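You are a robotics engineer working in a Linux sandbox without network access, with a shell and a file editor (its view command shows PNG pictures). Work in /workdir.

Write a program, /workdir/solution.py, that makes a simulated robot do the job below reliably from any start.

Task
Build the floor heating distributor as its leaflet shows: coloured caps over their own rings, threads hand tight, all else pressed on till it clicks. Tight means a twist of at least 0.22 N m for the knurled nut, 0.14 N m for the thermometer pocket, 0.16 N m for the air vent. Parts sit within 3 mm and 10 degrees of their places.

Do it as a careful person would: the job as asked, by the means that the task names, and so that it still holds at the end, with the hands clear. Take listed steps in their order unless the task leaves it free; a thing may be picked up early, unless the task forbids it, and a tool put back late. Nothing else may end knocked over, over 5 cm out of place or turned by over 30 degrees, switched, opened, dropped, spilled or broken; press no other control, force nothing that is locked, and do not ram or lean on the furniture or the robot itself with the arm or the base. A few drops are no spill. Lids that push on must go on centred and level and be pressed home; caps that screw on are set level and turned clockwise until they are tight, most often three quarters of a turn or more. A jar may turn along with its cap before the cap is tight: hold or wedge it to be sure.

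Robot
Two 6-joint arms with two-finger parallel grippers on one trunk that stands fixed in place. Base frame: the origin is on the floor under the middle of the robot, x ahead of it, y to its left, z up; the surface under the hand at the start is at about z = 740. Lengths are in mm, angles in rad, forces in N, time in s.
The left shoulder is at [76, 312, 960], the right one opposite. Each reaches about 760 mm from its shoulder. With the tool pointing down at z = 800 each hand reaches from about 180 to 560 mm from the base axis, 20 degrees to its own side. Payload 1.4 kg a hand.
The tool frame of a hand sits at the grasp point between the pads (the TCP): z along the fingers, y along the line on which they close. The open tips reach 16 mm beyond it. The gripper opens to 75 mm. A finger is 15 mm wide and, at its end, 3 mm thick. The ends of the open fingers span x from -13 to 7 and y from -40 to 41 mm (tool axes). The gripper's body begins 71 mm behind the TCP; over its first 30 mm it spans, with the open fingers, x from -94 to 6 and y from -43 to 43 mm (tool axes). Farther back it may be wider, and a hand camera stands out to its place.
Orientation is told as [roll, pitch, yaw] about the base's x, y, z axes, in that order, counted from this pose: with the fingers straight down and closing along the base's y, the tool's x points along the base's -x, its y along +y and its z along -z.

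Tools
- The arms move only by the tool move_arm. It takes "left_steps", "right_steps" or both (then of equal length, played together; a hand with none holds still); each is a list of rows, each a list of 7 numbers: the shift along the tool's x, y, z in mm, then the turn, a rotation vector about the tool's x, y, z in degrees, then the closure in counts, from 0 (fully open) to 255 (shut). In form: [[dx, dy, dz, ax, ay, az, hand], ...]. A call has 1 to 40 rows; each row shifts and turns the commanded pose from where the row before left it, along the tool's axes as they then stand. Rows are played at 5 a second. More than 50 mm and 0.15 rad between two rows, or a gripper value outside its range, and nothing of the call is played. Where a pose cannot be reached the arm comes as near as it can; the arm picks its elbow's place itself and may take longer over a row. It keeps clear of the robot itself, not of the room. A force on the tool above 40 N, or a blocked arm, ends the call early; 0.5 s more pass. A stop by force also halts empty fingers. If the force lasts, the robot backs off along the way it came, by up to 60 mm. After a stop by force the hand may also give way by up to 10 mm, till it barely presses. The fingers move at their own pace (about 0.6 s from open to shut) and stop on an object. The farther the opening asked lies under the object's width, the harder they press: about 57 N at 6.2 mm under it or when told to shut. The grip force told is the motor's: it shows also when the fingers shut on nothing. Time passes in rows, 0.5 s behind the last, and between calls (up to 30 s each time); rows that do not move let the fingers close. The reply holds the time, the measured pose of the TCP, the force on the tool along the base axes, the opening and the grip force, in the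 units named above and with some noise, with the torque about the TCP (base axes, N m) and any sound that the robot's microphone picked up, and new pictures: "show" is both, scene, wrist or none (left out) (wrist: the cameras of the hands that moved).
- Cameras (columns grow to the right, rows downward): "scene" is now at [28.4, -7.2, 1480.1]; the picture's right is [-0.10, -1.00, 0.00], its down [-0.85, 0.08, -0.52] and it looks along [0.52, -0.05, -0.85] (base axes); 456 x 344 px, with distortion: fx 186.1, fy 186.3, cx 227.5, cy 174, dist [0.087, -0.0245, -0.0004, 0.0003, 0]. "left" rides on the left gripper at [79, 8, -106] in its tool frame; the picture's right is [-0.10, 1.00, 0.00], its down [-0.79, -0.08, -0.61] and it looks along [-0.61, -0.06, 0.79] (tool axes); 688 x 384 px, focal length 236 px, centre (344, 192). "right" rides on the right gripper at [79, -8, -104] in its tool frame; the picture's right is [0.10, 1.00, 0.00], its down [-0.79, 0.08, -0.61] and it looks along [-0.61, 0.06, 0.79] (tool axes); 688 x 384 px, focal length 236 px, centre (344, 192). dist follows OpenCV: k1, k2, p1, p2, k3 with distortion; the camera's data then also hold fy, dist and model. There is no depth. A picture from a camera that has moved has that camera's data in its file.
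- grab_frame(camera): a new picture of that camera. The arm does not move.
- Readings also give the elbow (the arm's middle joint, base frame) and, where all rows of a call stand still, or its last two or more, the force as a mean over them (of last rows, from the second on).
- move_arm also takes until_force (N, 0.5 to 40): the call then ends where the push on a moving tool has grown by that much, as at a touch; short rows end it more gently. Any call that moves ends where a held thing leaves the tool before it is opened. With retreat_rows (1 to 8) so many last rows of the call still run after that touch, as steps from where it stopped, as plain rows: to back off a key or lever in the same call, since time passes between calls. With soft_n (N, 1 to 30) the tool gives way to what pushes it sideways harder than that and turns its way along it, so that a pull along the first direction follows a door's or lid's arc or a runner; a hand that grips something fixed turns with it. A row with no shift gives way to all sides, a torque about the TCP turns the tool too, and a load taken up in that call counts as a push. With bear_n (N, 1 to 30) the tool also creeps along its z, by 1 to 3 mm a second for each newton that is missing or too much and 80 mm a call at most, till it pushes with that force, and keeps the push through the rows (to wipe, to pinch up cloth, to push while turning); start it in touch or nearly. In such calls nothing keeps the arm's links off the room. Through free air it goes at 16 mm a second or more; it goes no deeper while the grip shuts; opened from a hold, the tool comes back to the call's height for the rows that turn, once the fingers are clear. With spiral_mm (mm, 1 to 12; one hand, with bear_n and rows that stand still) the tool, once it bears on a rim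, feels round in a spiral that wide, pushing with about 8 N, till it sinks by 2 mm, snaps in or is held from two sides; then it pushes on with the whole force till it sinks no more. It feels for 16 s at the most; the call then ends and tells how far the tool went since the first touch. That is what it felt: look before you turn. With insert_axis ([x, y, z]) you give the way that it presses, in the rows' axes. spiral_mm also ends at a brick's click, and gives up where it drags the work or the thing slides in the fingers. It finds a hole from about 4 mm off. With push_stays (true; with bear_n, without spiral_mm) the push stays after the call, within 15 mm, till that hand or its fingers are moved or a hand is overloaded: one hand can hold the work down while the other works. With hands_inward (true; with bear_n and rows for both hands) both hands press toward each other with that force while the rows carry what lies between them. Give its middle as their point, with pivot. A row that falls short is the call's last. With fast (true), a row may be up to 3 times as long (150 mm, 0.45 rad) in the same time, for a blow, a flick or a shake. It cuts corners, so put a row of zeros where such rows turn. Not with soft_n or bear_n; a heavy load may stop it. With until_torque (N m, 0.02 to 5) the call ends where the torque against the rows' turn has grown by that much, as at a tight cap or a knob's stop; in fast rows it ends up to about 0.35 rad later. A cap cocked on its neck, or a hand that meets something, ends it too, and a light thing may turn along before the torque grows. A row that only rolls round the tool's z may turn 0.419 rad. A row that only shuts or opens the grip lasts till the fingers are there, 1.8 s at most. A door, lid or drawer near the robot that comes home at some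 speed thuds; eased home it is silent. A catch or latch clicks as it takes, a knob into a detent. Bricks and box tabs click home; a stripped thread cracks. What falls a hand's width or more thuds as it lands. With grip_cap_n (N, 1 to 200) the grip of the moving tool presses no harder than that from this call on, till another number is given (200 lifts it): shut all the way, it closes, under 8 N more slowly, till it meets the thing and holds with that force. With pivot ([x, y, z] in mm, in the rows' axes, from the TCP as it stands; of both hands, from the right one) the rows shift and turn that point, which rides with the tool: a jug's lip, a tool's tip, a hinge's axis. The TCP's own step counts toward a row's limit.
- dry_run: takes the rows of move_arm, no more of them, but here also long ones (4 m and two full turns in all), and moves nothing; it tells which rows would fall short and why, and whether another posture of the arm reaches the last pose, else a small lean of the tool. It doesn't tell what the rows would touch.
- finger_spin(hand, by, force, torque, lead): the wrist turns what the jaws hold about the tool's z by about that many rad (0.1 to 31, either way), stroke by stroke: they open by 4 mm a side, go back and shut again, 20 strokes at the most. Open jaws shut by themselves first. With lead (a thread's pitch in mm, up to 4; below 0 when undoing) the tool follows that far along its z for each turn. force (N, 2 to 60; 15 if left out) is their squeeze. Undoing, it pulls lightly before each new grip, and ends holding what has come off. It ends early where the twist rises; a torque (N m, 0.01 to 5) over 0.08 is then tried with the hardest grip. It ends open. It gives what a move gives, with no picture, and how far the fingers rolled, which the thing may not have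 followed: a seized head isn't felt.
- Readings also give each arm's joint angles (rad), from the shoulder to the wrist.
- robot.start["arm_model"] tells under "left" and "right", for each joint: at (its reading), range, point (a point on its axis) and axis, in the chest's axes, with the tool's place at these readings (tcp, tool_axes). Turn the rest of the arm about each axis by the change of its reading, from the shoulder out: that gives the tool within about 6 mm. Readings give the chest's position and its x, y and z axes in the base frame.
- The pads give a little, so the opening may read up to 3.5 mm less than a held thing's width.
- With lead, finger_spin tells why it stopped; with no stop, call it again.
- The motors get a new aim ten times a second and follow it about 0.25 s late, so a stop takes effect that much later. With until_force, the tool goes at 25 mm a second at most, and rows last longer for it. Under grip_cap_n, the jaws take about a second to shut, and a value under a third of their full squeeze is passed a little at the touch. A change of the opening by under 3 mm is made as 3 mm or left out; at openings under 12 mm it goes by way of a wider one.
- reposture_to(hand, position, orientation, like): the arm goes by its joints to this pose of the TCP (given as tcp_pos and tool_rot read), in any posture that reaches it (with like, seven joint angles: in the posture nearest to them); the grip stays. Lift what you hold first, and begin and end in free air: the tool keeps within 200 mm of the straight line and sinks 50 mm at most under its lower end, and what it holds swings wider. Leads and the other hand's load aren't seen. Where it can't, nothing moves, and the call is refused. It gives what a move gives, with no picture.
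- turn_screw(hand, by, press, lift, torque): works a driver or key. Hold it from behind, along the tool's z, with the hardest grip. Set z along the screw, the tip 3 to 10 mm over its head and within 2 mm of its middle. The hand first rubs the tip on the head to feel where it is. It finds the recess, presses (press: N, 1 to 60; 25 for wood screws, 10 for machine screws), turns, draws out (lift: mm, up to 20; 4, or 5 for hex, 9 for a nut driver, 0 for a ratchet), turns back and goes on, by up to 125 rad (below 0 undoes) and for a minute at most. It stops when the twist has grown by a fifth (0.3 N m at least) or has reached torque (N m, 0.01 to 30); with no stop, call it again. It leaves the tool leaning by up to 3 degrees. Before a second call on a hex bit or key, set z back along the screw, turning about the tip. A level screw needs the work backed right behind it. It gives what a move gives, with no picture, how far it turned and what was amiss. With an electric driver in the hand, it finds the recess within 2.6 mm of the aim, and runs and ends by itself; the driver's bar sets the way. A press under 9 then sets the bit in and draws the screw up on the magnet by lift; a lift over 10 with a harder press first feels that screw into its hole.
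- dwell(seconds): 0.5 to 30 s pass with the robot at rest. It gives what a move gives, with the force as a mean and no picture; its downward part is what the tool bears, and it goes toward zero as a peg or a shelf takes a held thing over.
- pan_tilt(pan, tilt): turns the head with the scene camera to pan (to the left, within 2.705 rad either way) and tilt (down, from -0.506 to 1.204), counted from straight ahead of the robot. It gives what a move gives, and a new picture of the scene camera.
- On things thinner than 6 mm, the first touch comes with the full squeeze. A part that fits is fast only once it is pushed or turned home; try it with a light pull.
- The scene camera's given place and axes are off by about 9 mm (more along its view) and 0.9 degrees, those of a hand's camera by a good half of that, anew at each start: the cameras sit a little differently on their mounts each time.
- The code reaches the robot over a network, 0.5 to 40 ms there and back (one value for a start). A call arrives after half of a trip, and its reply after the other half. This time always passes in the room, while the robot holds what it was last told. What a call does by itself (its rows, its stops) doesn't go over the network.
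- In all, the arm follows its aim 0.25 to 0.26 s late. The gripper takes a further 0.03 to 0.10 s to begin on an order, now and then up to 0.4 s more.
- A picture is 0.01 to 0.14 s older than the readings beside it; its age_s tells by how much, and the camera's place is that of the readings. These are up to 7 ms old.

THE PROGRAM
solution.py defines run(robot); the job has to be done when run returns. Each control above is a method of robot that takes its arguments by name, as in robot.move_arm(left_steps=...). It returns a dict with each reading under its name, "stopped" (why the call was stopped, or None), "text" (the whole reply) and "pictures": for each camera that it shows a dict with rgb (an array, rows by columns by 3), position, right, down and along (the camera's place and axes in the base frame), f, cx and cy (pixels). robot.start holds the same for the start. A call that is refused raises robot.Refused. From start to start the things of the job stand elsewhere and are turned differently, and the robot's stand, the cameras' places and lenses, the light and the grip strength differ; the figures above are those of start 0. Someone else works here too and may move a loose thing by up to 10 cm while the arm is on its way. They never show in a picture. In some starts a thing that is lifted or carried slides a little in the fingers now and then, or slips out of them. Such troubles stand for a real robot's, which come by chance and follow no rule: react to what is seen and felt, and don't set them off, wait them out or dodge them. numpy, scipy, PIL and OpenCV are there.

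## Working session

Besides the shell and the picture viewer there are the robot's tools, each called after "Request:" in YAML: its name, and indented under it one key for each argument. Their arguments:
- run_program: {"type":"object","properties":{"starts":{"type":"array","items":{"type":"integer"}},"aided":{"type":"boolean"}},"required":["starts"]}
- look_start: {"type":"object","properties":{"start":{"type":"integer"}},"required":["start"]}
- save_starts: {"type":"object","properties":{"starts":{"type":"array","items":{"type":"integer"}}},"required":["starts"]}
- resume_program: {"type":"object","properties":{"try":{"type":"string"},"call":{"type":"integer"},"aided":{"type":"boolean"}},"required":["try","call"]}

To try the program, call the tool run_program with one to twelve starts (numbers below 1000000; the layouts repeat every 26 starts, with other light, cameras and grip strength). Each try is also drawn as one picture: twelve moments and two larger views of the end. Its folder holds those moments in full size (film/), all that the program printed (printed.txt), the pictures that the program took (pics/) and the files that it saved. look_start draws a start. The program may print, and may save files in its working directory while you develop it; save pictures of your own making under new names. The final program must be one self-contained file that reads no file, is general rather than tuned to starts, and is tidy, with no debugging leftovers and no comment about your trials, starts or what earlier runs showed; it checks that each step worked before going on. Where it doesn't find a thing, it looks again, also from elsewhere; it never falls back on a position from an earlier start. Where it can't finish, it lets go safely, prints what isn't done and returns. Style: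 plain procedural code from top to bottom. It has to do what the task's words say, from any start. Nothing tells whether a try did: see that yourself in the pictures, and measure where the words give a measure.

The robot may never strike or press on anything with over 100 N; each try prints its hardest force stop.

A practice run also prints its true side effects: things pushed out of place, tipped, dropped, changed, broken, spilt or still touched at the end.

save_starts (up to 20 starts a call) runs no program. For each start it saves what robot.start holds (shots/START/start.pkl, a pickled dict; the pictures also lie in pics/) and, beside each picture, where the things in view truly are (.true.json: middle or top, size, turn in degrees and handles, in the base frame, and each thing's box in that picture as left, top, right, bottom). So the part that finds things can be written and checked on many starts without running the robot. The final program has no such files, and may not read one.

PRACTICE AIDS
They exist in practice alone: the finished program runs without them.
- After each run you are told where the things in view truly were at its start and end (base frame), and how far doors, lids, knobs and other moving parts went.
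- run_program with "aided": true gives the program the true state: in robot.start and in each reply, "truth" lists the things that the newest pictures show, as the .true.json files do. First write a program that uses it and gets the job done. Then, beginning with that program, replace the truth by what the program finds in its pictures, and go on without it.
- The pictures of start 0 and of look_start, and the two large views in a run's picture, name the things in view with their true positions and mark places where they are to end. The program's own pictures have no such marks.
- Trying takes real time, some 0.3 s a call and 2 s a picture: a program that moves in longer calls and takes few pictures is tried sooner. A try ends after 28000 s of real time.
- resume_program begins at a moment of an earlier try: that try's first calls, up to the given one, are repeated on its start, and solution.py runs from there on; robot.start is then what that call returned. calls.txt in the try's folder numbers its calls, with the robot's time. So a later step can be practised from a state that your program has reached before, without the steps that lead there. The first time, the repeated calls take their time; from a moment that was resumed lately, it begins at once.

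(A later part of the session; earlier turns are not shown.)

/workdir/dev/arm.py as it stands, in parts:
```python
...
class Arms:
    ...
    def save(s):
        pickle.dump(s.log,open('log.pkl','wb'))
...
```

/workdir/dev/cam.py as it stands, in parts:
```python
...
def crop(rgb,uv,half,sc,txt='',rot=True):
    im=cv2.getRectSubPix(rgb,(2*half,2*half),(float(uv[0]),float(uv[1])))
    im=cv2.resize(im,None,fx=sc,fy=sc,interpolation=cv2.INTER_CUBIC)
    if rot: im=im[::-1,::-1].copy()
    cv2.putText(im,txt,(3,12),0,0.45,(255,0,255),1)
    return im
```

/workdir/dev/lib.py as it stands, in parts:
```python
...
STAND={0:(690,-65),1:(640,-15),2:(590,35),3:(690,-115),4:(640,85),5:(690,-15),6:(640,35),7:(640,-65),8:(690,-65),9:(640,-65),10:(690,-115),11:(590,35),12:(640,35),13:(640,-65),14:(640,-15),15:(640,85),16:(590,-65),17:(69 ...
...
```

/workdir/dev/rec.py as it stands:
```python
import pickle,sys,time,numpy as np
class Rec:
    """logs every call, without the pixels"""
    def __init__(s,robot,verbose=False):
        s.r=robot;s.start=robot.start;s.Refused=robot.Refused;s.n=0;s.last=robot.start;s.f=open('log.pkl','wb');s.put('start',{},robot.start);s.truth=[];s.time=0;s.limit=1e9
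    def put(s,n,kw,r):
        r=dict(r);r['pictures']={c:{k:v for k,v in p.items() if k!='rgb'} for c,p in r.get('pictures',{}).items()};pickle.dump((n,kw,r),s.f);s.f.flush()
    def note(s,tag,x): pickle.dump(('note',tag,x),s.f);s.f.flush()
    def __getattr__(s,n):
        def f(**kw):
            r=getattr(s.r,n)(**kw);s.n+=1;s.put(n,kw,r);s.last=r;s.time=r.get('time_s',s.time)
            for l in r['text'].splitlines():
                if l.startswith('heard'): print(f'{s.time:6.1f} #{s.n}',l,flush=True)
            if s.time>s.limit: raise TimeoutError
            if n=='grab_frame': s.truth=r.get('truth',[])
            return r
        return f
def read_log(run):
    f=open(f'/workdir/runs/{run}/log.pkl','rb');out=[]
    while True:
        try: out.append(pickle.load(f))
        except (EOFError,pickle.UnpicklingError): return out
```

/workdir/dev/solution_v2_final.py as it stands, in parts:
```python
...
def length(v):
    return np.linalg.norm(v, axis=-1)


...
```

```bash
cd /workdir; grep -n '#DBG' src/*.py | cut -c1-260; cat dev/build.py; ls dev
```

```text
src/d_see.py:238:    view.fit = fit  #DBG
src/d_see.py:272:    located = locate_camera(job, arm, view)  #DBG
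src/d_see.py:273:    dbg(job, 'look', arm=arm.name, located=located, fit=getattr(view, 'fit', 0), tool=tool_pose(arm), mount=camera_mount(arm), width=arm.width)  #DBG
src/e_find.py:252:            part.mark = mark  #DBG
src/e_find.py:273:        job.found = getattr(job, 'found', []) + found  #DBG
src/g_move.py:55:    dbg(job, 'travel', arm=arm.name, goal=goal, miss=miss, rows=len(sum(ways, [])), legs=len(ways))  #DBG
src/h_survey.py:60:            dbg(job, 'survey', arm=arm.name, agreed=arm.agreed, fits=[round(float(getattr(v, 'fit', 0)), 2) for v in seen], stand=inverse(arm.stand))  #DBG
src/h_survey.py:103:        dbg(job, 'search', place=place, views=len(new), missing=[part.kind.name for part in missing(job)])  #DBG
src/h_survey.py:175:    own = mark  #DBG
src/h_survey.py:180:    dbg(job, 'see_again', kind=kind.name, own=own, mark=mark, was=part.pose, pose=pose, sunk=sunk)  #DBG
src/h_survey.py:184:        dbg(job, 'see_again', kind=kind.name, own=-1.0, mark=mark, was=part.pose, pose=pose, sunk=sunk)  #DBG
src/h_survey.py:221:    dbg(None, 'see_hold', kind=kind.name, mark=mark, loose=loose_mark, before=before, hold=arm.hold, slid=shift > 3 or turn > 6 * DEG, pose=held_pose(arm))  #DBG
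src/i_skills.py:10:    dbg(job, 'close_on', miss=change(tool, tool_pose(arm)), tool=tool, force=arm.force)  #DBG
src/i_skills.py:29:        dbg(job, 'grasp', kind=plan.part.kind.name, arm=arm.name, cost=grasp.cost, awkward=grasp.awkward, makeshift=grasp.makeshift, tool=grasp.tool, width=grasp.width, pose=plan.part.pose)  #DBG
src/i_skills.py:74:    dbg(job, 'set_down', kind=kind.name, tool=tool, pose=pose)  #DBG
src/i_skills.py:96:        dbg(job, 'axis_of', kind=base.kind.name, mark=mark, pose=pose)  #DBG
src/i_skills.py:108:        dbg(job, 'feel', height=height, foot=np.array([x, y, z]), force=arm.force)  #DBG
src/i_skills.py:122:    dbg(job, 'wriggle', was=pose[:3, 3], foot=held_pose(arm)[:3, 3])  #DBG
src/i_skills.py:132:    dbg(job, 'put_in', kind=seat.kind.name, arm=arm.name, tool=tool_at(pose[:3, 3]))  #DBG
src/i_skills.py:145:        dbg(job, 'aimed', along=along, across=across, mouth=mouth, foot=held_pose(arm)[:3, 3])  #DBG
src/i_skills.py:164:        dbg(job, 'push', force=force, read=arm.force, moved=(tool_pose(arm) - tool)[:3, 3], lag=(aim_of(arm) - arm.q) / DEG, off=(arm.q - free) / DEG, stop=stop, clicked=job.clicked)  #DBG
src/i_skills.py:194:        dbg(job, 'check_seat', kind=seat.kind.name, mark=mark, off=None if pose is None else change(seat.pose, pose))  #DBG
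src/i_skills.py:210:    dbg(job, 'deliver', seat=cost, place=other_cost)  #DBG
src/i_skills.py:296:    dbg(job, 'stroke', arm=arm.name, start=stroke.start / DEG, end=stroke.end / DEG, tool=stroke.tool, gain=stroke.gain)  #DBG
src/i_skills.py:310:        dbg(job, 'tight', twists=np.round(twists, 2), turned=(start - turn_of(arm)) / DEG)  #DBG
src/i_skills.py:321:        dbg(job, 'anew', off=length(carry(tool_pose(arm) - turned(stroke.tool, axis, start * EZ), PADS[0][0])))  #DBG
src/i_skills.py:335:        dbg(job, 'turned', total=seat.turned / DEG, twist=twist_on(arm, seat), stop=bool(stop), width=arm.width, pad=carry(tool_pose(arm), PADS[0][0]), force=arm.force)  #DBG
src/j_run.py:73:            dbg(job, 'trouble', text=str(trouble))  #DBG
src/j_run.py:79:            dbg(job, 'done', kind=seat.kind.name)  #DBG
src/j_run.py:113:        dbg(job, 'found', parts=[(part.kind.name, part.pose, getattr(part, 'mark', 0)) for part in job.parts], arms=[vars(arm) for arm in job.arms])  #DBG
"""build.py final | dev [extra.py]"""
import glob,sys,re
def source(dev):
    out=[]
    for f in sorted(glob.glob('/workdir/src/[a-y]_*.py')):
        for l in open(f).read().splitlines():
            if l.endswith('#DBG'):
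                if dev: out.append(l)
            elif l.endswith('#FIN'):
                if not dev: out.append(l[:-4].rstrip())
            else: out.append(l)
    return '\n'.join(out)+'\n'
if __name__=='__main__':
    s=source(sys.argv[1]=='dev')
    if sys.argv[1]=='dev': s+=open('/workdir/dev/rec.py').read()+open('/workdir/dev/tail.py').read()+''.join(open(f).read() for f in sys.argv[2:])
    compile(s,'solution.py','exec');open('/workdir/solution.py','w').write(s);print(len(s.splitlines()),'lines')
__pycache__
all.pkl
arm.py
ba.pkl
base.py
build.py
cal1.pkl
cal10.pkl
cal11.pkl
cal2.pkl
cal3.pkl
cal4.pkl
cal5.pkl
cal6.pkl
cal7.pkl
cal8.pkl
cal9.pkl
calls.py
cam.py
cams.pkl
col.pkl
data.py
e40.py
e41.py
e42.py
ed.py
ends.py
ex.py
f1.py
f2.py
f3.py
f4.py
fake.py
final_v1.py
found0.pkl
found1.pkl
found10.pkl
found11.pkl
found2.pkl
found3.pkl
found4.pkl
found5.pkl
found6.pkl
found7.pkl
found8.pkl
found9.pkl
g1.py
geo.py
gt.pkl
kin0.py
lib.py
mkdata.py
models.py
mont.py
mounts.pkl
o1
o2
p1.py
p10.py
p11.py
p12.py
p13.py
p14.py
p15.py
p16.py
p2.py
p3.py
p4.py
p5.py
p6.py
p7.py
p8.py
p9.py
probe.npy
q.py
q1.py
q10.py
q2.py
q3.py
q4.py
q5.py
q6.py
q7.py
q8.py
q9.py
rec.py
redo.py
sheet.py
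solution_v2_final.py
src_v1
src_v2
src_v3
src_v4
src_v5
src_v6
src_v7
sub.py
summ.py
sv
t1.py
t10.py
t11.py
t12.py
t13.py
t14.py
t15.py
t16.py
t17.py
t18.py
t19.py
t2.py
t20.py
t21.py
t22.py
t23.py
t24.py
t25.py
t26.py
t27.py
t28.py
t29.py
t3.py
t30.py
t31.py
t32.py
t33.py
t34.py
t4.py
t5.py
t6.py
t7.py
t8.py
t9.py
t9b.py
tail.py
watch.py
x1.py
x2.py
```

```bash
cd /workdir/dev; cat > slips.py <<'E'
from lib import *
for f in sorted(glob.glob('/workdir/runs/0[23]*/log.pkl')):
    run=f.split('/')[-2]
    try: L=read_log(run)
    except Exception as e: continue
    calls=[x for x in L if x[0]!='note']
    off=np.r_[STAND[int(run.split('start')[1])%26],749]
    for i,x in enumerate(L):
        if x[0]=='note' and x[1]=='trouble' and 'left the' in x[2]['text']:
            prev=[y for y in L[:i] if y[0]=='move_arm'][-1]
            kind=[y[2]['kind'] for y in L[:i] if y[0]=='note' and y[1]=='grasp'][-1]
            side='left' if 'left_steps' in prev[1] else 'right'
            tcp=np.array(prev[2][side+'_tcp_pos'])-off
            nxt=[y[2] for y in L[i:] if y[0]=='note' and y[1]=='grasp' and y[2]['kind']==kind][:1]
            p=nxt[0]['pose'][:3,3] if nxt else np.full(3,np.nan)
            print(run,kind,x[2]['text'][:18],'hand',tcp.round(),'then',p.round(),'dist',round(float(length((p-tcp)[:2]))) if nxt else None)
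E
OMP_NUM_THREADS=1 python3 slips.py
```

```text
020_start27 pocket stopped in row 5 ( hand [-341.  308.   52.] then [-364.  271.   -4.] dist 44
020_start31 pocket stopped in row 5 ( hand [-257.  307.   48.] then [-279.  270.    4.] dist 43
020_start51 nut stopped in row 6 ( hand [ -97. -397.  156.] then [ -88. -398.    0.] dist 9
020_start51 pocket stopped in row 6 ( hand [-273.  477.  149.] then [-286.  445.   -4.] dist 34
021_start41 insert the part has left  hand [-227.  255.   69.] then [-113.  512.   -8.] dist 281
021_start41 insert the part has left  hand [-122.  507.   71.] then [-222.  390.   -9.] dist 154
021_start42 nut stopped in row 5 ( hand [-151. -321.  142.] then [-226. -412.   -8.] dist 118
021_start42 nut stopped in row 5 ( hand [-232. -415.  151.] then [-146. -318.    0.] dist 129
021_start42 nut stopped in row 6 ( hand [-144. -310.  178.] then [-293. -311.   -9.] dist 149
021_start44 insert the part has left  hand [-193.  391.   81.] then [-199.  380.   -1.] dist 12
021_start45 nut stopped in row 5 ( hand [-245. -358.   45.] then [-243. -365.   -9.] dist 8
025_start49 nut stopped in row 6 ( hand [ -47. -428.  134.] then [ -66. -333.    0.] dist 96
025_start49 nut stopped in row 5 ( hand [ -62. -505.   38.] then [-215. -314.   -8.] dist 245
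025_start64 nut stopped in row 5 ( hand [-268. -245.   57.] then [-263. -245.   -9.] dist 5
025_start64 nut stopped in row 10  hand [-210. -202.  179.] then [-237. -216.   -9.] dist 31
025_start70 nut stopped in row 3 ( hand [ -90. -379.  101.] then [ -89. -379.    0.] dist 1
025_start72 insert stopped in row 5 ( hand [ 16. 344.  88.] then [-158.  487.   -8.] dist 225
025_start72 nut stopped in row 5 ( hand [-323. -323.   52.] then [-342. -315.   -9.] dist 21
025_start72 nut stopped in row 4 ( hand [-335. -366.  120.] then [-330. -365.   -9.] dist 5
025_start72 nut stopped in row 18  hand [ -41. -174.  191.] then [ -33. -222.   17.] dist 48
025_start75 handle stopped in row 11  hand [-247.   18.  153.] then [-235.  139.    7.] dist 122
030_start1027 pocket stopped in row 23  hand [-59. 159. 136.] then [-114.  169.    5.] dist 56
030_start1027 handle stopped in row 24  hand [-267.  -94.   80.] then [-279. -173.    0.] dist 80
030_start1028 nut stopped in row 5 ( hand [-224. -335.  145.] then [-217. -323.   -9.] dist 15
030_start1028 vent stopped in row 8 ( hand [-271. -354.  165.] then [-259. -348.    7.] dist 13
030_start1029 nut stopped in row 1 ( hand [-306. -324.   56.] then [-322. -332.   -8.] dist 18
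030_start1031 insert stopped in row 5 ( hand [ 34. 412.  70.] then [ 33. 413.  -0.] dist 1
```

Request:
run_program:
  starts: [2012,2013,2014,2015,2016,2017,2018,2019,2020,2021,2022,2023]

```text
start 2012: the program ran to its end; ended at 1950 s after 1047 calls; force stops 0; side effects: none; picture: runs/033_start2012/film.png
truly, at the start (base frame, mm): valve insert middle [471.0, 42.0, 770.0], turned -42.0 degrees; valve insert middle [577.0, 210.0, 779.0], turned -161.0 degrees; valve insert middle [584.0, 412.0, 770.0], turned -10.0 degrees; valve insert middle [492.0, 106.0, 770.0], turned -136.0 degrees; knurled nut middle [557.0, -435.0, 758.0], turned -90.0 degrees; knurled nut middle [465.0, -475.0, 749.0], turned 94.0 degrees; knurled nut middle [522.0, -514.0, 755.0], turned -124.0 degrees; knurled nut middle [651.0, -498.0, 758.0], turned -168.0 degrees; red valve cap middle [423.0, -139.0, 751.0], turned -52.0 degrees; yellow valve cap middle [392.0, 166.0, 751.0], turned -146.0 degrees; green valve cap middle [569.0, -367.0, 760.0], turned -140.0 degrees; blue valve cap middle [501.0, -90.0, 751.0], turned -117.0 degrees; thermometer pocket middle [704.0, 287.0, 762.0], turned 71.0 degrees; dial thermometer middle [634.0, 218.0, 771.0], turned 63.0 degrees; air vent middle [661.0, -346.0, 765.0], turned -122.0 degrees; vent cap middle [467.0, -205.0, 748.0], turned -60.0 degrees
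truly, at the end (base frame, mm): valve insert middle [690.0, -22.0, 825.0], turned -45.0 degrees; valve insert middle [690.0, -84.0, 825.0], turned -156.0 degrees; knurled nut middle [690.0, -22.0, 818.0], turned -61.0 degrees; knurled nut middle [690.0, -146.0, 818.0], turned 104.0 degrees; knurled nut middle [689.0, -208.0, 818.0], turned -13.0 degrees; knurled nut middle [690.0, -84.0, 818.0], turned -133.0 degrees; red valve cap middle [690.0, -22.0, 853.0], turned -58.0 degrees; yellow valve cap middle [690.0, -84.0, 853.0], turned -180.0 degrees; green valve cap middle [689.0, -146.0, 853.0], turned -119.0 degrees; blue valve cap middle [689.0, -208.0, 853.0], turned -133.0 degrees; thermometer pocket middle [690.0, 40.0, 798.0], turned 68.0 degrees; dial thermometer middle [690.0, 40.0, 811.0], turned 97.0 degrees; air vent middle [689.0, -270.0, 827.0], turned -162.0 degrees; vent cap middle [689.0, -270.0, 858.0], turned -71.0 degrees; butterfly handle middle [690.0, 103.0, 821.0], turned 90.0 degrees; yellow t-shirt middle [441.0, 618.0, 772.0], its own corners (two of the hem, then the upper outer ends) [[445.0, 539.0, 741.0], [437.0, 611.0, 741.0], [539.0, 667.0, 741.0], [364.0, 563.0, 741.0]], the middle of its top edge [463.0, 702.0, 745.0], 20% lying open
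pocket: the part is not where it was.
pocket: the jaws closed to 0 mm on a part of 24 mm.
The distributor is built.

start 2013: the program ran to its end; ended at 1683 s after 853 calls; force stops 0; side effects: none; picture: runs/033_start2013/film.png
truly, at the start (base frame, mm): valve insert middle [487.0, 532.0, 770.0], turned 169.0 degrees; valve insert middle [491.0, 368.0, 779.0], turned 20.0 degrees; valve insert middle [365.0, 239.0, 770.0], turned 111.0 degrees; valve insert middle [371.0, 351.0, 770.0], turned -178.0 degrees; knurled nut middle [483.0, -366.0, 758.0], turned 91.0 degrees; knurled nut middle [371.0, -398.0, 749.0], turned -86.0 degrees; knurled nut middle [508.0, -272.0, 758.0], turned 106.0 degrees; knurled nut middle [554.0, -382.0, 758.0], turned -56.0 degrees; red valve cap middle [385.0, 129.0, 751.0], turned 135.0 degrees; yellow valve cap middle [564.0, 379.0, 760.0], turned 55.0 degrees; green valve cap middle [374.0, -83.0, 751.0], turned 152.0 degrees; blue valve cap middle [347.0, 49.0, 751.0], turned -104.0 degrees; thermometer pocket middle [401.0, 330.0, 751.0], turned 40.0 degrees; dial thermometer middle [441.0, 165.0, 771.0], turned -172.0 degrees; air vent middle [392.0, -349.0, 756.0], turned 70.0 degrees; vent cap middle [442.0, -147.0, 757.0], turned -171.0 degrees
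truly, at the end (base frame, mm): valve insert middle [590.0, 128.0, 825.0], turned 120.0 degrees; valve insert middle [590.0, 66.0, 825.0], turned -13.0 degrees; valve insert middle [590.0, 4.0, 825.0], turned 82.0 degrees; valve insert middle [590.0, -58.0, 825.0], turned 79.0 degrees; knurled nut middle [590.0, 128.0, 818.0], turned 127.0 degrees; knurled nut middle [590.0, -58.0, 818.0], turned -110.0 degrees; knurled nut middle [590.0, 66.0, 818.0], turned 128.0 degrees; knurled nut middle [590.0, 4.0, 818.0], turned -27.0 degrees; red valve cap middle [590.0, 128.0, 853.0], turned 142.0 degrees; yellow valve cap middle [590.0, 66.0, 853.0], turned 66.0 degrees; green valve cap middle [590.0, 4.0, 853.0], turned -179.0 degrees; blue valve cap middle [590.0, -58.0, 853.0], turned -130.0 degrees; thermometer pocket middle [590.0, 190.0, 798.0], turned 157.0 degrees; dial thermometer middle [590.0, 190.0, 811.0], turned 86.0 degrees; air vent middle [590.0, -120.0, 827.0], turned -159.0 degrees; butterfly handle middle [590.0, 253.0, 821.0], turned -88.0 degrees
The distributor is built.

start 2014: the program ran to its end; ended at 1844 s after 950 calls; force stops 0; side effects: none; picture: runs/033_start2014/film.png
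truly, at the start (base frame, mm): valve insert middle [449.0, 340.0, 770.0], turned -38.0 degrees; valve insert middle [527.0, 215.0, 779.0], turned -165.0 degrees; valve insert middle [561.0, 556.0, 770.0], turned -41.0 degrees; valve insert middle [655.0, 449.0, 779.0], turned -15.0 degrees; knurled nut middle [549.0, -345.0, 758.0], turned 171.0 degrees; knurled nut middle [473.0, -387.0, 754.0], turned 138.0 degrees; knurled nut middle [581.0, -266.0, 758.0], turned -180.0 degrees; knurled nut middle [443.0, -292.0, 749.0], turned 34.0 degrees; red valve cap middle [413.0, -7.0, 751.0], turned 49.0 degrees; yellow valve cap middle [625.0, 334.0, 760.0], turned 161.0 degrees; green valve cap middle [421.0, -81.0, 751.0], turned -86.0 degrees; blue valve cap middle [495.0, 120.0, 760.0], turned -40.0 degrees; thermometer pocket middle [420.0, 277.0, 753.0], turned 139.0 degrees; dial thermometer middle [511.0, 317.0, 771.0], turned 53.0 degrees; air vent middle [518.0, -272.0, 765.0], turned 74.0 degrees; vent cap middle [449.0, -154.0, 748.0], turned 30.0 degrees
truly, at the end (base frame, mm): valve insert middle [639.0, 65.0, 825.0], turned -66.0 degrees; valve insert middle [639.0, 4.0, 825.0], turned -174.0 degrees; valve insert middle [639.0, 128.0, 825.0], turned -81.0 degrees; knurled nut middle [639.0, 66.0, 818.0], turned -159.0 degrees; knurled nut middle [639.0, -58.0, 818.0], turned -95.0 degrees; knurled nut middle [639.0, 4.0, 818.0], turned -165.0 degrees; knurled nut middle [639.0, 128.0, 818.0], turned 71.0 degrees; red valve cap middle [639.0, 128.0, 853.0], turned 78.0 degrees; yellow valve cap middle [639.0, 65.0, 853.0], turned 154.0 degrees; green valve cap middle [639.0, 4.0, 853.0], turned -88.0 degrees; blue valve cap middle [639.0, -58.0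, 853.0], turned -62.0 degrees; thermometer pocket middle [639.0, 190.0, 798.0], turned -166.0 degrees; dial thermometer middle [639.0, 190.0, 811.0], turned 58.0 degrees; air vent middle [639.0, -120.0, 827.0], turned -176.0 degrees; vent cap middle [639.0, -120.0, 858.0], turned -70.0 degrees; butterfly handle middle [639.0, 253.0, 821.0], turned -89.0 degrees
pocket: the part is not where it was.
pocket: stopped in row 5 (left hand): the held thing left the tool; the commanded pose is now the measured one.
The distributor is built.

start 2015: the program ran to its end; ended at 1931 s after 1054 calls; force stops 0; side effects: none; picture: runs/033_start2015/film.png
truly, at the start (base frame, mm): valve insert middle [431.0, 321.0, 770.0], turned 4.0 degrees; valve insert middle [509.0, 82.0, 779.0], turned 60.0 degrees; valve insert middle [446.0, 384.0, 770.0], turned -15.0 degrees; valve insert middle [457.0, 68.0, 770.0], turned -69.0 degrees; knurled nut middle [411.0, -438.0, 749.0], turned -124.0 degrees; knurled nut middle [490.0, -391.0, 758.0], turned -26.0 degrees; knurled nut middle [574.0, -385.0, 758.0], turned -90.0 degrees; knurled nut middle [488.0, -497.0, 755.0], turned -164.0 degrees; red valve cap middle [536.0, 14.0, 760.0], turned 179.0 degrees; yellow valve cap middle [650.0, 305.0, 760.0], turned -157.0 degrees; green valve cap middle [505.0, -185.0, 760.0], turned -163.0 degrees; blue valve cap middle [468.0, -19.0, 757.0], turned 56.0 degrees; thermometer pocket middle [526.0, 230.0, 762.0], turned 139.0 degrees; dial thermometer middle [461.0, 241.0, 762.0], turned 44.0 degrees; air vent middle [590.0, -443.0, 765.0], turned 166.0 degrees; vent cap middle [443.0, -328.0, 748.0], turned 122.0 degrees
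truly, at the end (base frame, mm): valve insert middle [638.0, -35.0, 825.0], turned 45.0 degrees; valve insert middle [638.0, 27.0, 825.0], turned -62.0 degrees; knurled nut middle [638.0, -159.0, 818.0], turned -98.0 degrees; knurled nut middle [638.0, -35.0, 818.0], turned -1.0 degrees; knurled nut middle [638.0, 27.0, 818.0], turned -59.0 degrees; knurled nut middle [638.0, -97.0, 818.0], turned -46.0 degrees; red valve cap middle [638.0, 27.0, 853.0], turned -174.0 degrees; yellow valve cap middle [638.0, -35.0, 853.0], turned -124.0 degrees; green valve cap middle [638.0, -96.0, 853.0], turned -145.0 degrees; blue valve cap middle [638.0, -159.0, 853.0], turned 71.0 degrees; thermometer pocket middle [638.0, 89.0, 798.0], turned 56.0 degrees; dial thermometer middle [638.0, 89.0, 811.0], turned 32.0 degrees; air vent middle [638.0, -221.0, 827.0], turned 168.0 degrees; butterfly handle middle [638.0, 152.0, 821.0], turned -89.0 degrees; yellow t-shirt middle [391.0, 668.0, 772.0], its own corners (two of the hem, then the upper outer ends) [[395.0, 589.0, 741.0], [387.0, 661.0, 741.0], [489.0, 717.0, 741.0], [314.0, 613.0, 741.0]], the middle of its top edge [413.0, 752.0, 745.0], 20% lying open; steel cup middle [180.0, -770.0, 779.0], turned 0.0 degrees
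nut: the jaws closed to 12 mm on a part of 34 mm.
green: the part is not where it was.
The distributor is built.

start 2016: the program ran to its end; ended at 1846 s after 961 calls; force stops 0; side effects: none; picture: runs/033_start2016/film.png
truly, at the start (base frame, mm): valve insert middle [639.0, 276.0, 779.0], turned -106.0 degrees; valve insert middle [427.0, 319.0, 770.0], turned 176.0 degrees; valve insert middle [589.0, 516.0, 770.0], turned -85.0 degrees; knurled nut middle [421.0, -351.0, 749.0], turned -1.0 degrees; knurled nut middle [541.0, -424.0, 758.0], turned -121.0 degrees; knurled nut middle [574.0, -335.0, 758.0], turned -90.0 degrees; knurled nut middle [607.0, -434.0, 758.0], turned 37.0 degrees; red valve cap middle [363.0, -16.0, 751.0], turned -157.0 degrees; yellow valve cap middle [368.0, 173.0, 751.0], turned -131.0 degrees; green valve cap middle [433.0, -130.0, 751.0], turned 161.0 degrees; blue valve cap middle [481.0, 55.0, 760.0], turned 152.0 degrees; thermometer pocket middle [624.0, 328.0, 762.0], turned 124.0 degrees; dial thermometer middle [446.0, 427.0, 762.0], turned -75.0 degrees; air vent middle [506.0, -351.0, 765.0], turned 155.0 degrees; vent cap middle [504.0, -175.0, 757.0], turned 126.0 degrees; butterfly handle middle [437.0, -262.0, 749.0], turned -50.0 degrees
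truly, at the end (base frame, mm): valve insert middle [639.0, 16.0, 825.0], turned -134.0 degrees; valve insert middle [639.0, 78.0, 825.0], turned 149.0 degrees; knurled nut middle [639.0, -46.0, 818.0], turned 16.0 degrees; knurled nut middle [639.0, 78.0, 818.0], turned -94.0 degrees; knurled nut middle [639.0, -108.0, 818.0], turned -83.0 degrees; knurled nut middle [639.0, 16.0, 818.0], turned 72.0 degrees; red valve cap middle [639.0, 78.0, 853.0], turned -126.0 degrees; yellow valve cap middle [639.0, 16.0, 853.0], turned -159.0 degrees; green valve cap middle [639.0, -46.0, 853.0], turned 162.0 degrees; blue valve cap middle [639.0, -108.0, 853.0], turned 133.0 degrees; thermometer pocket middle [639.0, 140.0, 798.0], turned 75.0 degrees; dial thermometer middle [639.0, 140.0, 811.0], turned -106.0 degrees; air vent middle [638.0, -170.0, 827.0], turned -176.0 degrees; vent cap middle [638.0, -170.0, 858.0], turned 127.0 degrees; butterfly handle middle [639.0, 203.0, 821.0], turned -90.0 degrees; steel cup middle [180.0, -720.0, 779.0], turned 0.0 degrees
handle: the part is not where it was.
The distributor is built.

start 2017: the program ran to its end; ended at 1840 s after 931 calls; force stops 0; side effects: none; picture: runs/033_start2017/film.png
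truly, at the start (base frame, mm): valve insert middle [528.0, 597.0, 770.0], turned 101.0 degrees; valve insert middle [615.0, 512.0, 779.0], turned -33.0 degrees; valve insert middle [418.0, 475.0, 770.0], turned 117.0 degrees; valve insert middle [420.0, 341.0, 770.0], turned 115.0 degrees; knurled nut middle [425.0, -346.0, 749.0], turned -142.0 degrees; knurled nut middle [568.0, -241.0, 758.0], turned 166.0 degrees; knurled nut middle [608.0, -120.0, 758.0], turned -178.0 degrees; knurled nut middle [587.0, -324.0, 758.0], turned -33.0 degrees; red valve cap middle [386.0, 184.0, 751.0], turned 1.0 degrees; yellow valve cap middle [535.0, 267.0, 760.0], turned 167.0 degrees; green valve cap middle [335.0, -43.0, 751.0], turned -106.0 degrees; blue valve cap middle [382.0, 94.0, 751.0], turned 145.0 degrees; thermometer pocket middle [668.0, 461.0, 762.0], turned -4.0 degrees; dial thermometer middle [440.0, 399.0, 762.0], turned 28.0 degrees; air vent middle [453.0, -229.0, 756.0], turned -118.0 degrees; vent cap middle [406.0, -158.0, 748.0], turned -175.0 degrees
truly, at the end (base frame, mm): valve insert middle [639.0, -7.0, 825.0], turned 36.0 degrees; valve insert middle [639.0, 54.0, 825.0], turned -84.0 degrees; valve insert middle [638.0, 179.0, 825.0], turned 82.0 degrees; valve insert middle [638.0, 117.0, 825.0], turned 89.0 degrees; knurled nut middle [638.0, 179.0, 818.0], turned -66.0 degrees; knurled nut middle [639.0, 117.0, 818.0], turned -169.0 degrees; knurled nut middle [639.0, -7.0, 818.0], turned 138.0 degrees; knurled nut middle [639.0, 55.0, 818.0], turned -13.0 degrees; red valve cap middle [638.0, 179.0, 853.0], turned 10.0 degrees; yellow valve cap middle [638.0, 117.0, 853.0], turned 88.0 degrees; green valve cap middle [639.0,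 54.0, 853.0], turned -77.0 degrees; blue valve cap middle [639.0, -7.0, 853.0], turned 118.0 degrees; thermometer pocket middle [638.0, 241.0, 798.0], turned 48.0 degrees; dial thermometer middle [638.0, 241.0, 811.0], turned 10.0 degrees; air vent middle [639.0, -69.0, 827.0], turned -164.0 degrees; vent cap middle [639.0, -69.0, 858.0], turned -174.0 degrees
nut: stopped in row 14 (right hand): the held thing left the tool; the commanded pose is now the measured one.
handle: the part is not where it was.
The distributor is built.

start 2018: the program ran to its end; ended at 1719 s after 924 calls; force stops 0; side effects: none; picture: runs/033_start2018/film.png
truly, at the start (base frame, mm): valve insert middle [439.0, 403.0, 779.0], turned -29.0 degrees; valve insert middle [601.0, 381.0, 779.0], turned -15.0 degrees; valve insert middle [389.0, 319.0, 770.0], turned 105.0 degrees; valve insert middle [528.0, 441.0, 770.0], turned 147.0 degrees; knurled nut middle [297.0, -376.0, 749.0], turned 12.0 degrees; knurled nut middle [364.0, -477.0, 749.0], turned 12.0 degrees; knurled nut middle [446.0, -384.0, 758.0], turned -14.0 degrees; knurled nut middle [532.0, -496.0, 756.0], turned 75.0 degrees; red valve cap middle [320.0, -13.0, 751.0], turned 13.0 degrees; yellow valve cap middle [387.0, 143.0, 751.0], turned -166.0 degrees; green valve cap middle [379.0, -166.0, 751.0], turned -176.0 degrees; blue valve cap middle [467.0, 31.0, 760.0], turned 165.0 degrees; thermometer pocket middle [555.0, 233.0, 762.0], turned 22.0 degrees; dial thermometer middle [552.0, 302.0, 771.0], turned 108.0 degrees; air vent middle [437.0, -533.0, 756.0], turned -92.0 degrees; vent cap middle [308.0, -323.0, 748.0], turned -150.0 degrees
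truly, at the end (base frame, mm): valve insert middle [590.0, -34.0, 825.0], turned -57.0 degrees; valve insert middle [589.0, 28.0, 825.0], turned 100.0 degrees; knurled nut middle [590.0, -158.0, 818.0], turned 125.0 degrees; knurled nut middle [590.0, -34.0, 818.0], turned 83.0 degrees; knurled nut middle [590.0, 28.0, 818.0], turned 18.0 degrees; knurled nut middle [590.0, -96.0, 818.0], turned 173.0 degrees; red valve cap middle [589.0, 28.0, 853.0], turned 68.0 degrees; yellow valve cap middle [590.0, -34.0, 853.0], turned 164.0 degrees; green valve cap middle [590.0, -96.0, 853.0], turned 177.0 degrees; blue valve cap middle [589.0, -158.0, 853.0], turned 140.0 degrees; thermometer pocket middle [590.0, 90.0, 798.0], turned 69.0 degrees; dial thermometer middle [590.0, 90.0, 811.0], turned 89.0 degrees; air vent middle [589.0, -220.0, 827.0], turned -91.0 degrees; butterfly handle middle [590.0, 153.0, 821.0], turned 90.0 degrees; yellow t-shirt middle [341.0, 668.0, 772.0], its own corners (two of the hem, then the upper outer ends) [[345.0, 589.0, 741.0], [337.0, 661.0, 741.0], [439.0, 717.0, 741.0], [264.0, 613.0, 741.0]], the middle of its top edge [363.0, 752.0, 745.0], 20% lying open; steel cup middle [130.0, -770.0, 779.0], turned 0.0 degrees
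The distributor is built.

start 2019: the program ran to its end; ended at 1894 s after 983 calls; force stops 0; side effects: none; picture: runs/033_start2019/film.png
truly, at the start (base frame, mm): valve insert middle [551.0, 242.0, 779.0], turned -114.0 degrees; valve insert middle [608.0, 456.0, 770.0], turned 147.0 degrees; valve insert middle [723.0, 288.0, 779.0], turned -171.0 degrees; valve insert middle [725.0, 348.0, 779.0], turned -180.0 degrees; knurled nut middle [558.0, -459.0, 758.0], turned 88.0 degrees; knurled nut middle [452.0, -385.0, 749.0], turned -17.0 degrees; knurled nut middle [462.0, -474.0, 749.0], turned 103.0 degrees; knurled nut middle [616.0, -479.0, 758.0], turned -167.0 degrees; red valve cap middle [571.0, -14.0, 760.0], turned 11.0 degrees; yellow valve cap middle [471.0, 111.0, 751.0], turned 166.0 degrees; green valve cap middle [430.0, -214.0, 751.0], turned 25.0 degrees; blue valve cap middle [458.0, -61.0, 751.0], turned 66.0 degrees; thermometer pocket middle [511.0, 451.0, 753.0], turned -24.0 degrees; dial thermometer middle [475.0, 178.0, 762.0], turned -169.0 degrees; air vent middle [625.0, -310.0, 785.0], turned -90.0 degrees; vent cap middle [484.0, -204.0, 748.0], turned 65.0 degrees
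truly, at the end (base frame, mm): valve insert middle [689.0, -34.0, 825.0], turned -134.0 degrees; valve insert middle [690.0, 28.0, 825.0], turned 104.0 degrees; knurled nut middle [689.0, 28.0, 818.0], turned 33.0 degrees; knurled nut middle [690.0, -96.0, 818.0], turned 8.0 degrees; knurled nut middle [690.0, -158.0, 818.0], turned 129.0 degrees; knurled nut middle [689.0, -34.0, 818.0], turned -132.0 degrees; red valve cap middle [690.0, 28.0, 853.0], turned 17.0 degrees; yellow valve cap middle [689.0, -34.0, 853.0], turned 146.0 degrees; green valve cap middle [690.0, -96.0, 853.0], turned 29.0 degrees; blue valve cap middle [689.0, -158.0, 853.0], turned 42.0 degrees; thermometer pocket middle [689.0, 90.0, 798.0], turned 71.0 degrees; dial thermometer middle [689.0, 90.0, 811.0], turned -174.0 degrees; air vent middle [690.0, -220.0, 827.0], turned -85.0 degrees; butterfly handle middle [689.0, 153.0, 821.0], turned 90.0 degrees; yellow t-shirt middle [441.0, 668.0, 772.0], its own corners (two of the hem, then the upper outer ends) [[445.0, 589.0, 741.0], [437.0, 661.0, 741.0], [539.0, 717.0, 741.0], [364.0, 613.0, 741.0]], the middle of its top edge [463.0, 752.0, 745.0], 20% lying open; steel cup middle [230.0, -770.0, 779.0], turned 0.0 degrees
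The distributor is built.

start 2020: the program ran to its end; ended at 1702 s after 898 calls; force stops 0; side effects: none; picture: runs/033_start2020/film.png
truly, at the start (base frame, mm): valve insert middle [580.0, 380.0, 779.0], turned 19.0 degrees; valve insert middle [409.0, 475.0, 770.0], turned 179.0 degrees; valve insert middle [451.0, 398.0, 779.0], turned -134.0 degrees; knurled nut middle [457.0, -235.0, 758.0], turned -90.0 degrees; knurled nut middle [340.0, -282.0, 749.0], turned -59.0 degrees; knurled nut middle [504.0, -293.0, 758.0], turned -148.0 degrees; knurled nut middle [558.0, -303.0, 758.0], turned -92.0 degrees; red valve cap middle [393.0, 32.0, 751.0], turned -108.0 degrees; yellow valve cap middle [384.0, 275.0, 751.0], turned 56.0 degrees; green valve cap middle [309.0, 0.0, 751.0], turned -102.0 degrees; blue valve cap middle [424.0, 122.0, 759.0], turned -48.0 degrees; thermometer pocket middle [443.0, 581.0, 753.0], turned 118.0 degrees; dial thermometer middle [622.0, 436.0, 771.0], turned 155.0 degrees; air vent middle [407.0, -252.0, 756.0], turned -97.0 degrees; vent cap middle [498.0, -137.0, 757.0], turned 59.0 degrees; butterfly handle middle [466.0, -61.0, 758.0], turned -27.0 degrees
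truly, at the end (base frame, mm): valve insert middle [590.0, 54.0, 825.0], turned -5.0 degrees; valve insert middle [590.0, 178.0, 825.0], turned 139.0 degrees; valve insert middle [589.0, 115.0, 825.0], turned 101.0 degrees; valve insert middle [590.0, -8.0, 825.0], turned 177.0 degrees; knurled nut middle [590.0, -8.0, 818.0], turned -82.0 degrees; knurled nut middle [590.0, 178.0, 818.0], turned -26.0 degrees; knurled nut middle [590.0, 116.0, 818.0], turned -116.0 degrees; knurled nut middle [590.0, 54.0, 818.0], turned -75.0 degrees; red valve cap middle [590.0, 178.0, 853.0], turned -82.0 degrees; yellow valve cap middle [589.0, 115.0, 853.0], turned 62.0 degrees; green valve cap middle [590.0, 54.0, 853.0], turned -52.0 degrees; blue valve cap middle [590.0, -8.0, 853.0], turned -155.0 degrees; thermometer pocket middle [589.0, 240.0, 798.0], turned 85.0 degrees; dial thermometer middle [589.0, 240.0, 812.0], turned 142.0 degrees; air vent middle [590.0, -70.0, 827.0], turned -144.0 degrees; vent cap middle [590.0, -70.0, 858.0], turned 94.0 degrees
dial: the part does not go in.
The distributor is built.

start 2021: the program ran to its end; ended at 1797 s after 941 calls; force stops 0; side effects: none; picture: runs/033_start2021/film.png
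truly, at the start (base frame, mm): valve insert middle [571.0, 395.0, 770.0], turned 42.0 degrees; valve insert middle [484.0, 291.0, 780.0], turned -87.0 degrees; valve insert middle [652.0, 351.0, 779.0], turned -135.0 degrees; valve insert middle [464.0, 36.0, 770.0], turned 64.0 degrees; knurled nut middle [401.0, -477.0, 749.0], turned -152.0 degrees; knurled nut middle [491.0, -550.0, 754.0], turned 0.0 degrees; knurled nut middle [574.0, -435.0, 758.0], turned -90.0 degrees; knurled nut middle [574.0, -502.0, 758.0], turned -90.0 degrees; red valve cap middle [435.0, -133.0, 751.0], turned -116.0 degrees; yellow valve cap middle [407.0, 28.0, 751.0], turned -18.0 degrees; green valve cap middle [467.0, -228.0, 757.0], turned 33.0 degrees; blue valve cap middle [528.0, -67.0, 760.0], turned -143.0 degrees; thermometer pocket middle [605.0, 245.0, 762.0], turned 123.0 degrees; dial thermometer middle [511.0, 214.0, 771.0], turned 133.0 degrees; air vent middle [613.0, -361.0, 765.0], turned -148.0 degrees; vent cap middle [506.0, -343.0, 757.0], turned 54.0 degrees
truly, at the end (base frame, mm): valve insert middle [639.0, -84.0, 825.0], turned -13.0 degrees; valve insert middle [639.0, -22.0, 825.0], turned 48.0 degrees; knurled nut middle [639.0, -208.0, 818.0], turned -133.0 degrees; knurled nut middle [639.0, -22.0, 818.0], turned 97.0 degrees; knurled nut middle [639.0, -84.0, 818.0], turned -65.0 degrees; knurled nut middle [639.0, -146.0, 818.0], turned -73.0 degrees; red valve cap middle [639.0, -22.0, 853.0], turned -117.0 degrees; yellow valve cap middle [639.0, -84.0, 853.0], turned -38.0 degrees; green valve cap middle [639.0, -146.0, 853.0], turned 14.0 degrees; blue valve cap middle [639.0, -208.0, 853.0], turned -160.0 degrees; thermometer pocket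 middle [639.0, 40.0, 798.0], turned 70.0 degrees; dial thermometer middle [639.0, 40.0, 811.0], turned 142.0 degrees; air vent middle [639.0, -270.0, 827.0], turned 150.0 degrees; butterfly handle middle [639.0, 103.0, 821.0], turned 90.0 degrees; yellow t-shirt middle [391.0, 618.0, 772.0], its own corners (two of the hem, then the upper outer ends) [[395.0, 539.0, 741.0], [387.0, 611.0, 741.0], [489.0, 667.0, 741.0], [314.0, 563.0, 741.0]], the middle of its top edge [413.0, 702.0, 745.0], 20% lying open; steel cup middle [180.0, -820.0, 779.0], turned 0.0 degrees
The distributor is built.

start 2022: the program ran to its end; ended at 1686 s after 903 calls; force stops 0; side effects: none; picture: runs/033_start2022/film.png
truly, at the start (base frame, mm): valve insert middle [432.0, 422.0, 770.0], turned -86.0 degrees; valve insert middle [587.0, 352.0, 779.0], turned -17.0 degrees; valve insert middle [613.0, 281.0, 779.0], turned -77.0 degrees; valve insert middle [557.0, 394.0, 779.0], turned 100.0 degrees; knurled nut middle [457.0, -385.0, 758.0], turned -90.0 degrees; knurled nut middle [422.0, -457.0, 755.0], turned -62.0 degrees; knurled nut middle [265.0, -390.0, 749.0], turned 12.0 degrees; knurled nut middle [554.0, -473.0, 758.0], turned 9.0 degrees; red valve cap middle [335.0, 5.0, 751.0], turned -53.0 degrees; yellow valve cap middle [348.0, 93.0, 751.0], turned -32.0 degrees; green valve cap middle [394.0, -188.0, 751.0], turned -143.0 degrees; blue valve cap middle [469.0, -119.0, 760.0], turned 90.0 degrees; thermometer pocket middle [413.0, 68.0, 753.0], turned -160.0 degrees; dial thermometer middle [562.0, 454.0, 762.0], turned 114.0 degrees; air vent middle [395.0, -388.0, 756.0], turned 107.0 degrees; vent cap middle [437.0, -289.0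, 757.0], turned -164.0 degrees
truly, at the end (base frame, mm): valve insert middle [589.0, 28.0, 825.0], turned -56.0 degrees; valve insert middle [589.0, -34.0, 825.0], turned -106.0 degrees; knurled nut middle [589.0, 28.0, 818.0], turned -57.0 degrees; knurled nut middle [589.0, -96.0, 818.0], turned -58.0 degrees; knurled nut middle [589.0, -158.0, 818.0], turned 122.0 degrees; knurled nut middle [589.0, -34.0, 818.0], turned 51.0 degrees; red valve cap middle [589.0, 28.0, 853.0], turned -26.0 degrees; yellow valve cap middle [589.0, -34.0, 853.0], turned -61.0 degrees; green valve cap middle [589.0, -96.0, 853.0], turned -139.0 degrees; blue valve cap middle [588.0, -158.0, 853.0], turned 80.0 degrees; thermometer pocket middle [589.0, 90.0, 798.0], turned -40.0 degrees; dial thermometer middle [589.0, 90.0, 811.0], turned 84.0 degrees; air vent middle [589.0, -220.0, 827.0], turned -175.0 degrees; vent cap middle [589.0, -220.0, 858.0], turned -152.0 degrees; butterfly handle middle [589.0, 153.0, 821.0], turned -89.0 degrees; yellow t-shirt middle [341.0, 668.0, 772.0], its own corners (two of the hem, then the upper outer ends) [[345.0, 589.0, 741.0], [337.0, 661.0, 741.0], [439.0, 717.0, 741.0], [264.0, 613.0, 741.0]], the middle of its top edge [363.0, 752.0, 745.0], 20% lying open
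pocket: stopped in row 7 (left hand): the held thing left the tool; the commanded pose is now the measured one.
The distributor is built.

start 2023: the program ran to its end; ended at 1764 s after 897 calls; force stops 0; side effects: none; picture: runs/033_start2023/film.png
truly, at the start (base frame, mm): valve insert middle [478.0, 521.0, 770.0], turned 58.0 degrees; valve insert middle [412.0, 273.0, 770.0], turned -62.0 degrees; knurled nut middle [342.0, -344.0, 749.0], turned 48.0 degrees; knurled nut middle [597.0, -400.0, 755.0], turned 96.0 degrees; knurled nut middle [365.0, -271.0, 749.0], turned -21.0 degrees; knurled nut middle [562.0, -285.0, 758.0], turned 123.0 degrees; red valve cap middle [400.0, 108.0, 751.0], turned -113.0 degrees; yellow valve cap middle [466.0, 334.0, 756.0], turned 166.0 degrees; green valve cap middle [532.0, -122.0, 760.0], turned -164.0 degrees; blue valve cap middle [420.0, 3.0, 751.0], turned -29.0 degrees; thermometer pocket middle [524.0, 555.0, 753.0], turned 131.0 degrees; dial thermometer middle [456.0, 159.0, 762.0], turned -44.0 degrees; air vent middle [575.0, -210.0, 785.0], turned -90.0 degrees; vent cap middle [453.0, -231.0, 748.0], turned -169.0 degrees; butterfly handle middle [447.0, -119.0, 749.0], turned 132.0 degrees; rice bowl middle [320.0, -700.0, 768.0], turned 0.0 degrees
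truly, at the end (base frame, mm): valve insert middle [641.0, 4.0, 825.0], turned 3.0 degrees; valve insert middle [640.0, 65.0, 825.0], turned -49.0 degrees; valve insert middle [641.0, 128.0, 825.0], turned -72.0 degrees; knurled nut middle [641.0, 4.0, 818.0], turned 131.0 degrees; knurled nut middle [641.0, -58.0, 818.0], turned -164.0 degrees; knurled nut middle [640.0, 128.0, 818.0], turned 12.0 degrees; knurled nut middle [641.0, 66.0, 818.0], turned 146.0 degrees; red valve cap middle [641.0, 128.0, 853.0], turned -101.0 degrees; yellow valve cap middle [640.0, 65.0, 853.0], turned 82.0 degrees; green valve cap middle [641.0, 4.0, 853.0], turned -152.0 degrees; blue valve cap middle [641.0, -58.0, 853.0], turned -49.0 degrees; thermometer pocket middle [640.0, 190.0, 798.0], turned 80.0 degrees; dial thermometer middle [640.0, 190.0, 811.0], turned 14.0 degrees; air vent middle [641.0, -120.0, 827.0], turned -84.0 degrees; vent cap middle [641.0, -120.0, 858.0], turned -108.0 degrees; butterfly handle middle [640.0, 253.0, 821.0], turned 90.0 degrees
The distributor is built.
```

```bash
cd /workdir; cat dev/ends.py; ls runs/033_start2020/film runs/033_start2020/pics | tail -32; python3 - <<'E'
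from PIL import Image, ImageDraw
import glob
W=Image.new('RGB',(3*520,4*260))
for i,s in enumerate(range(2012,2024)):
    f=sorted(glob.glob(f'/workdir/runs/033_start{s}/film/*.png'))[-1]
    im=Image.open(f).convert('RGB');k=im.size[0]/456
    c=im.crop([int(v*k) for v in (150,95,320,180)]).resize((520,260),Image.LANCZOS)
    ImageDraw.Draw(c).text((4,4),str(s),fill=(255,0,0))
    W.paste(c,((i%3)*520,(i//3)*260))
W.save('/workdir/v/a.png')
E
```

```text
import sys,glob,json,re,os,numpy as np,cv2
ST=[(690,-65),(640,-15),(590,35),(690,-115),(640,85),(690,-15),(640,35),(640,-65),(690,-65),(640,-65),(690,-115),(590,35),(640,35),(640,-65),(640,-15),(640,85),(590,-65),(690,-65),(590,85),(640,-115),(590,-65),(640,35),(690,-65),(590,-65),(640,35),(640,-15)]
tiles=[]
for d in sorted(glob.glob(f'/workdir/runs/{sys.argv[1]}_*')):
    s=int(d.split('start')[1]);x,y=ST[s%26]
    pics=sorted((f for f in glob.glob(d+'/pics/*.json') if 'scene' not in f),key=lambda f:-int(os.path.basename(f).split('_')[0]))
    for name,P in (('tip',(x,y-155,850)),('handle',(x,y+218,821))):
        for f in pics:
            c=json.load(open(f));c=c.get('camera',c) if isinstance(c.get('camera'),dict) else c
            v=np.array(P)-c['position'];z=v@c['along']
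            if z<=0 or np.linalg.norm(v)>215: continue
            u,w=c['cx']+c['f']*(v@c['right'])/z,c['cy']+c['f']*(v@c['down'])/z
            if 60<u<628 and 40<w<344: break
        im=cv2.copyMakeBorder(cv2.imread(f[:-4]+'png'),100,100,100,100,cv2.BORDER_CONSTANT)
        t=cv2.resize(im[int(w)+100-70:int(w)+100+70,int(u)+100-70:int(u)+100+70],(240,240),interpolation=cv2.INTER_CUBIC)[::-1,::-1].copy()
        cv2.putText(t,f'{s} {name} #{os.path.basename(f)[:-5]}',(3,14),0,0.45,(0,255,255),1);tiles.append(t)
tiles+=[np.zeros_like(tiles[0])]*(-len(tiles)%6)
cv2.imwrite('/workdir/v/a.png',np.vstack([np.hstack(tiles[i:i+6]) for i in range(0,len(tiles),6)]))
867_right.json
867_right.png
870_right.json
870_right.png
877_right.json
877_right.png
879_right.json
879_right.png
892_right.json
892_right.png
894_right.json
894_right.png
902_right.json
902_right.png
904_right.json
904_right.png
906_right.json
906_right.png
912_right.json
912_right.png
915_left.json
915_left.png
922_left.json
922_left.png
925_left.json
925_left.png
935_left.json
935_left.png
945_left.json
945_left.png
959_left.json
959_left.png
```

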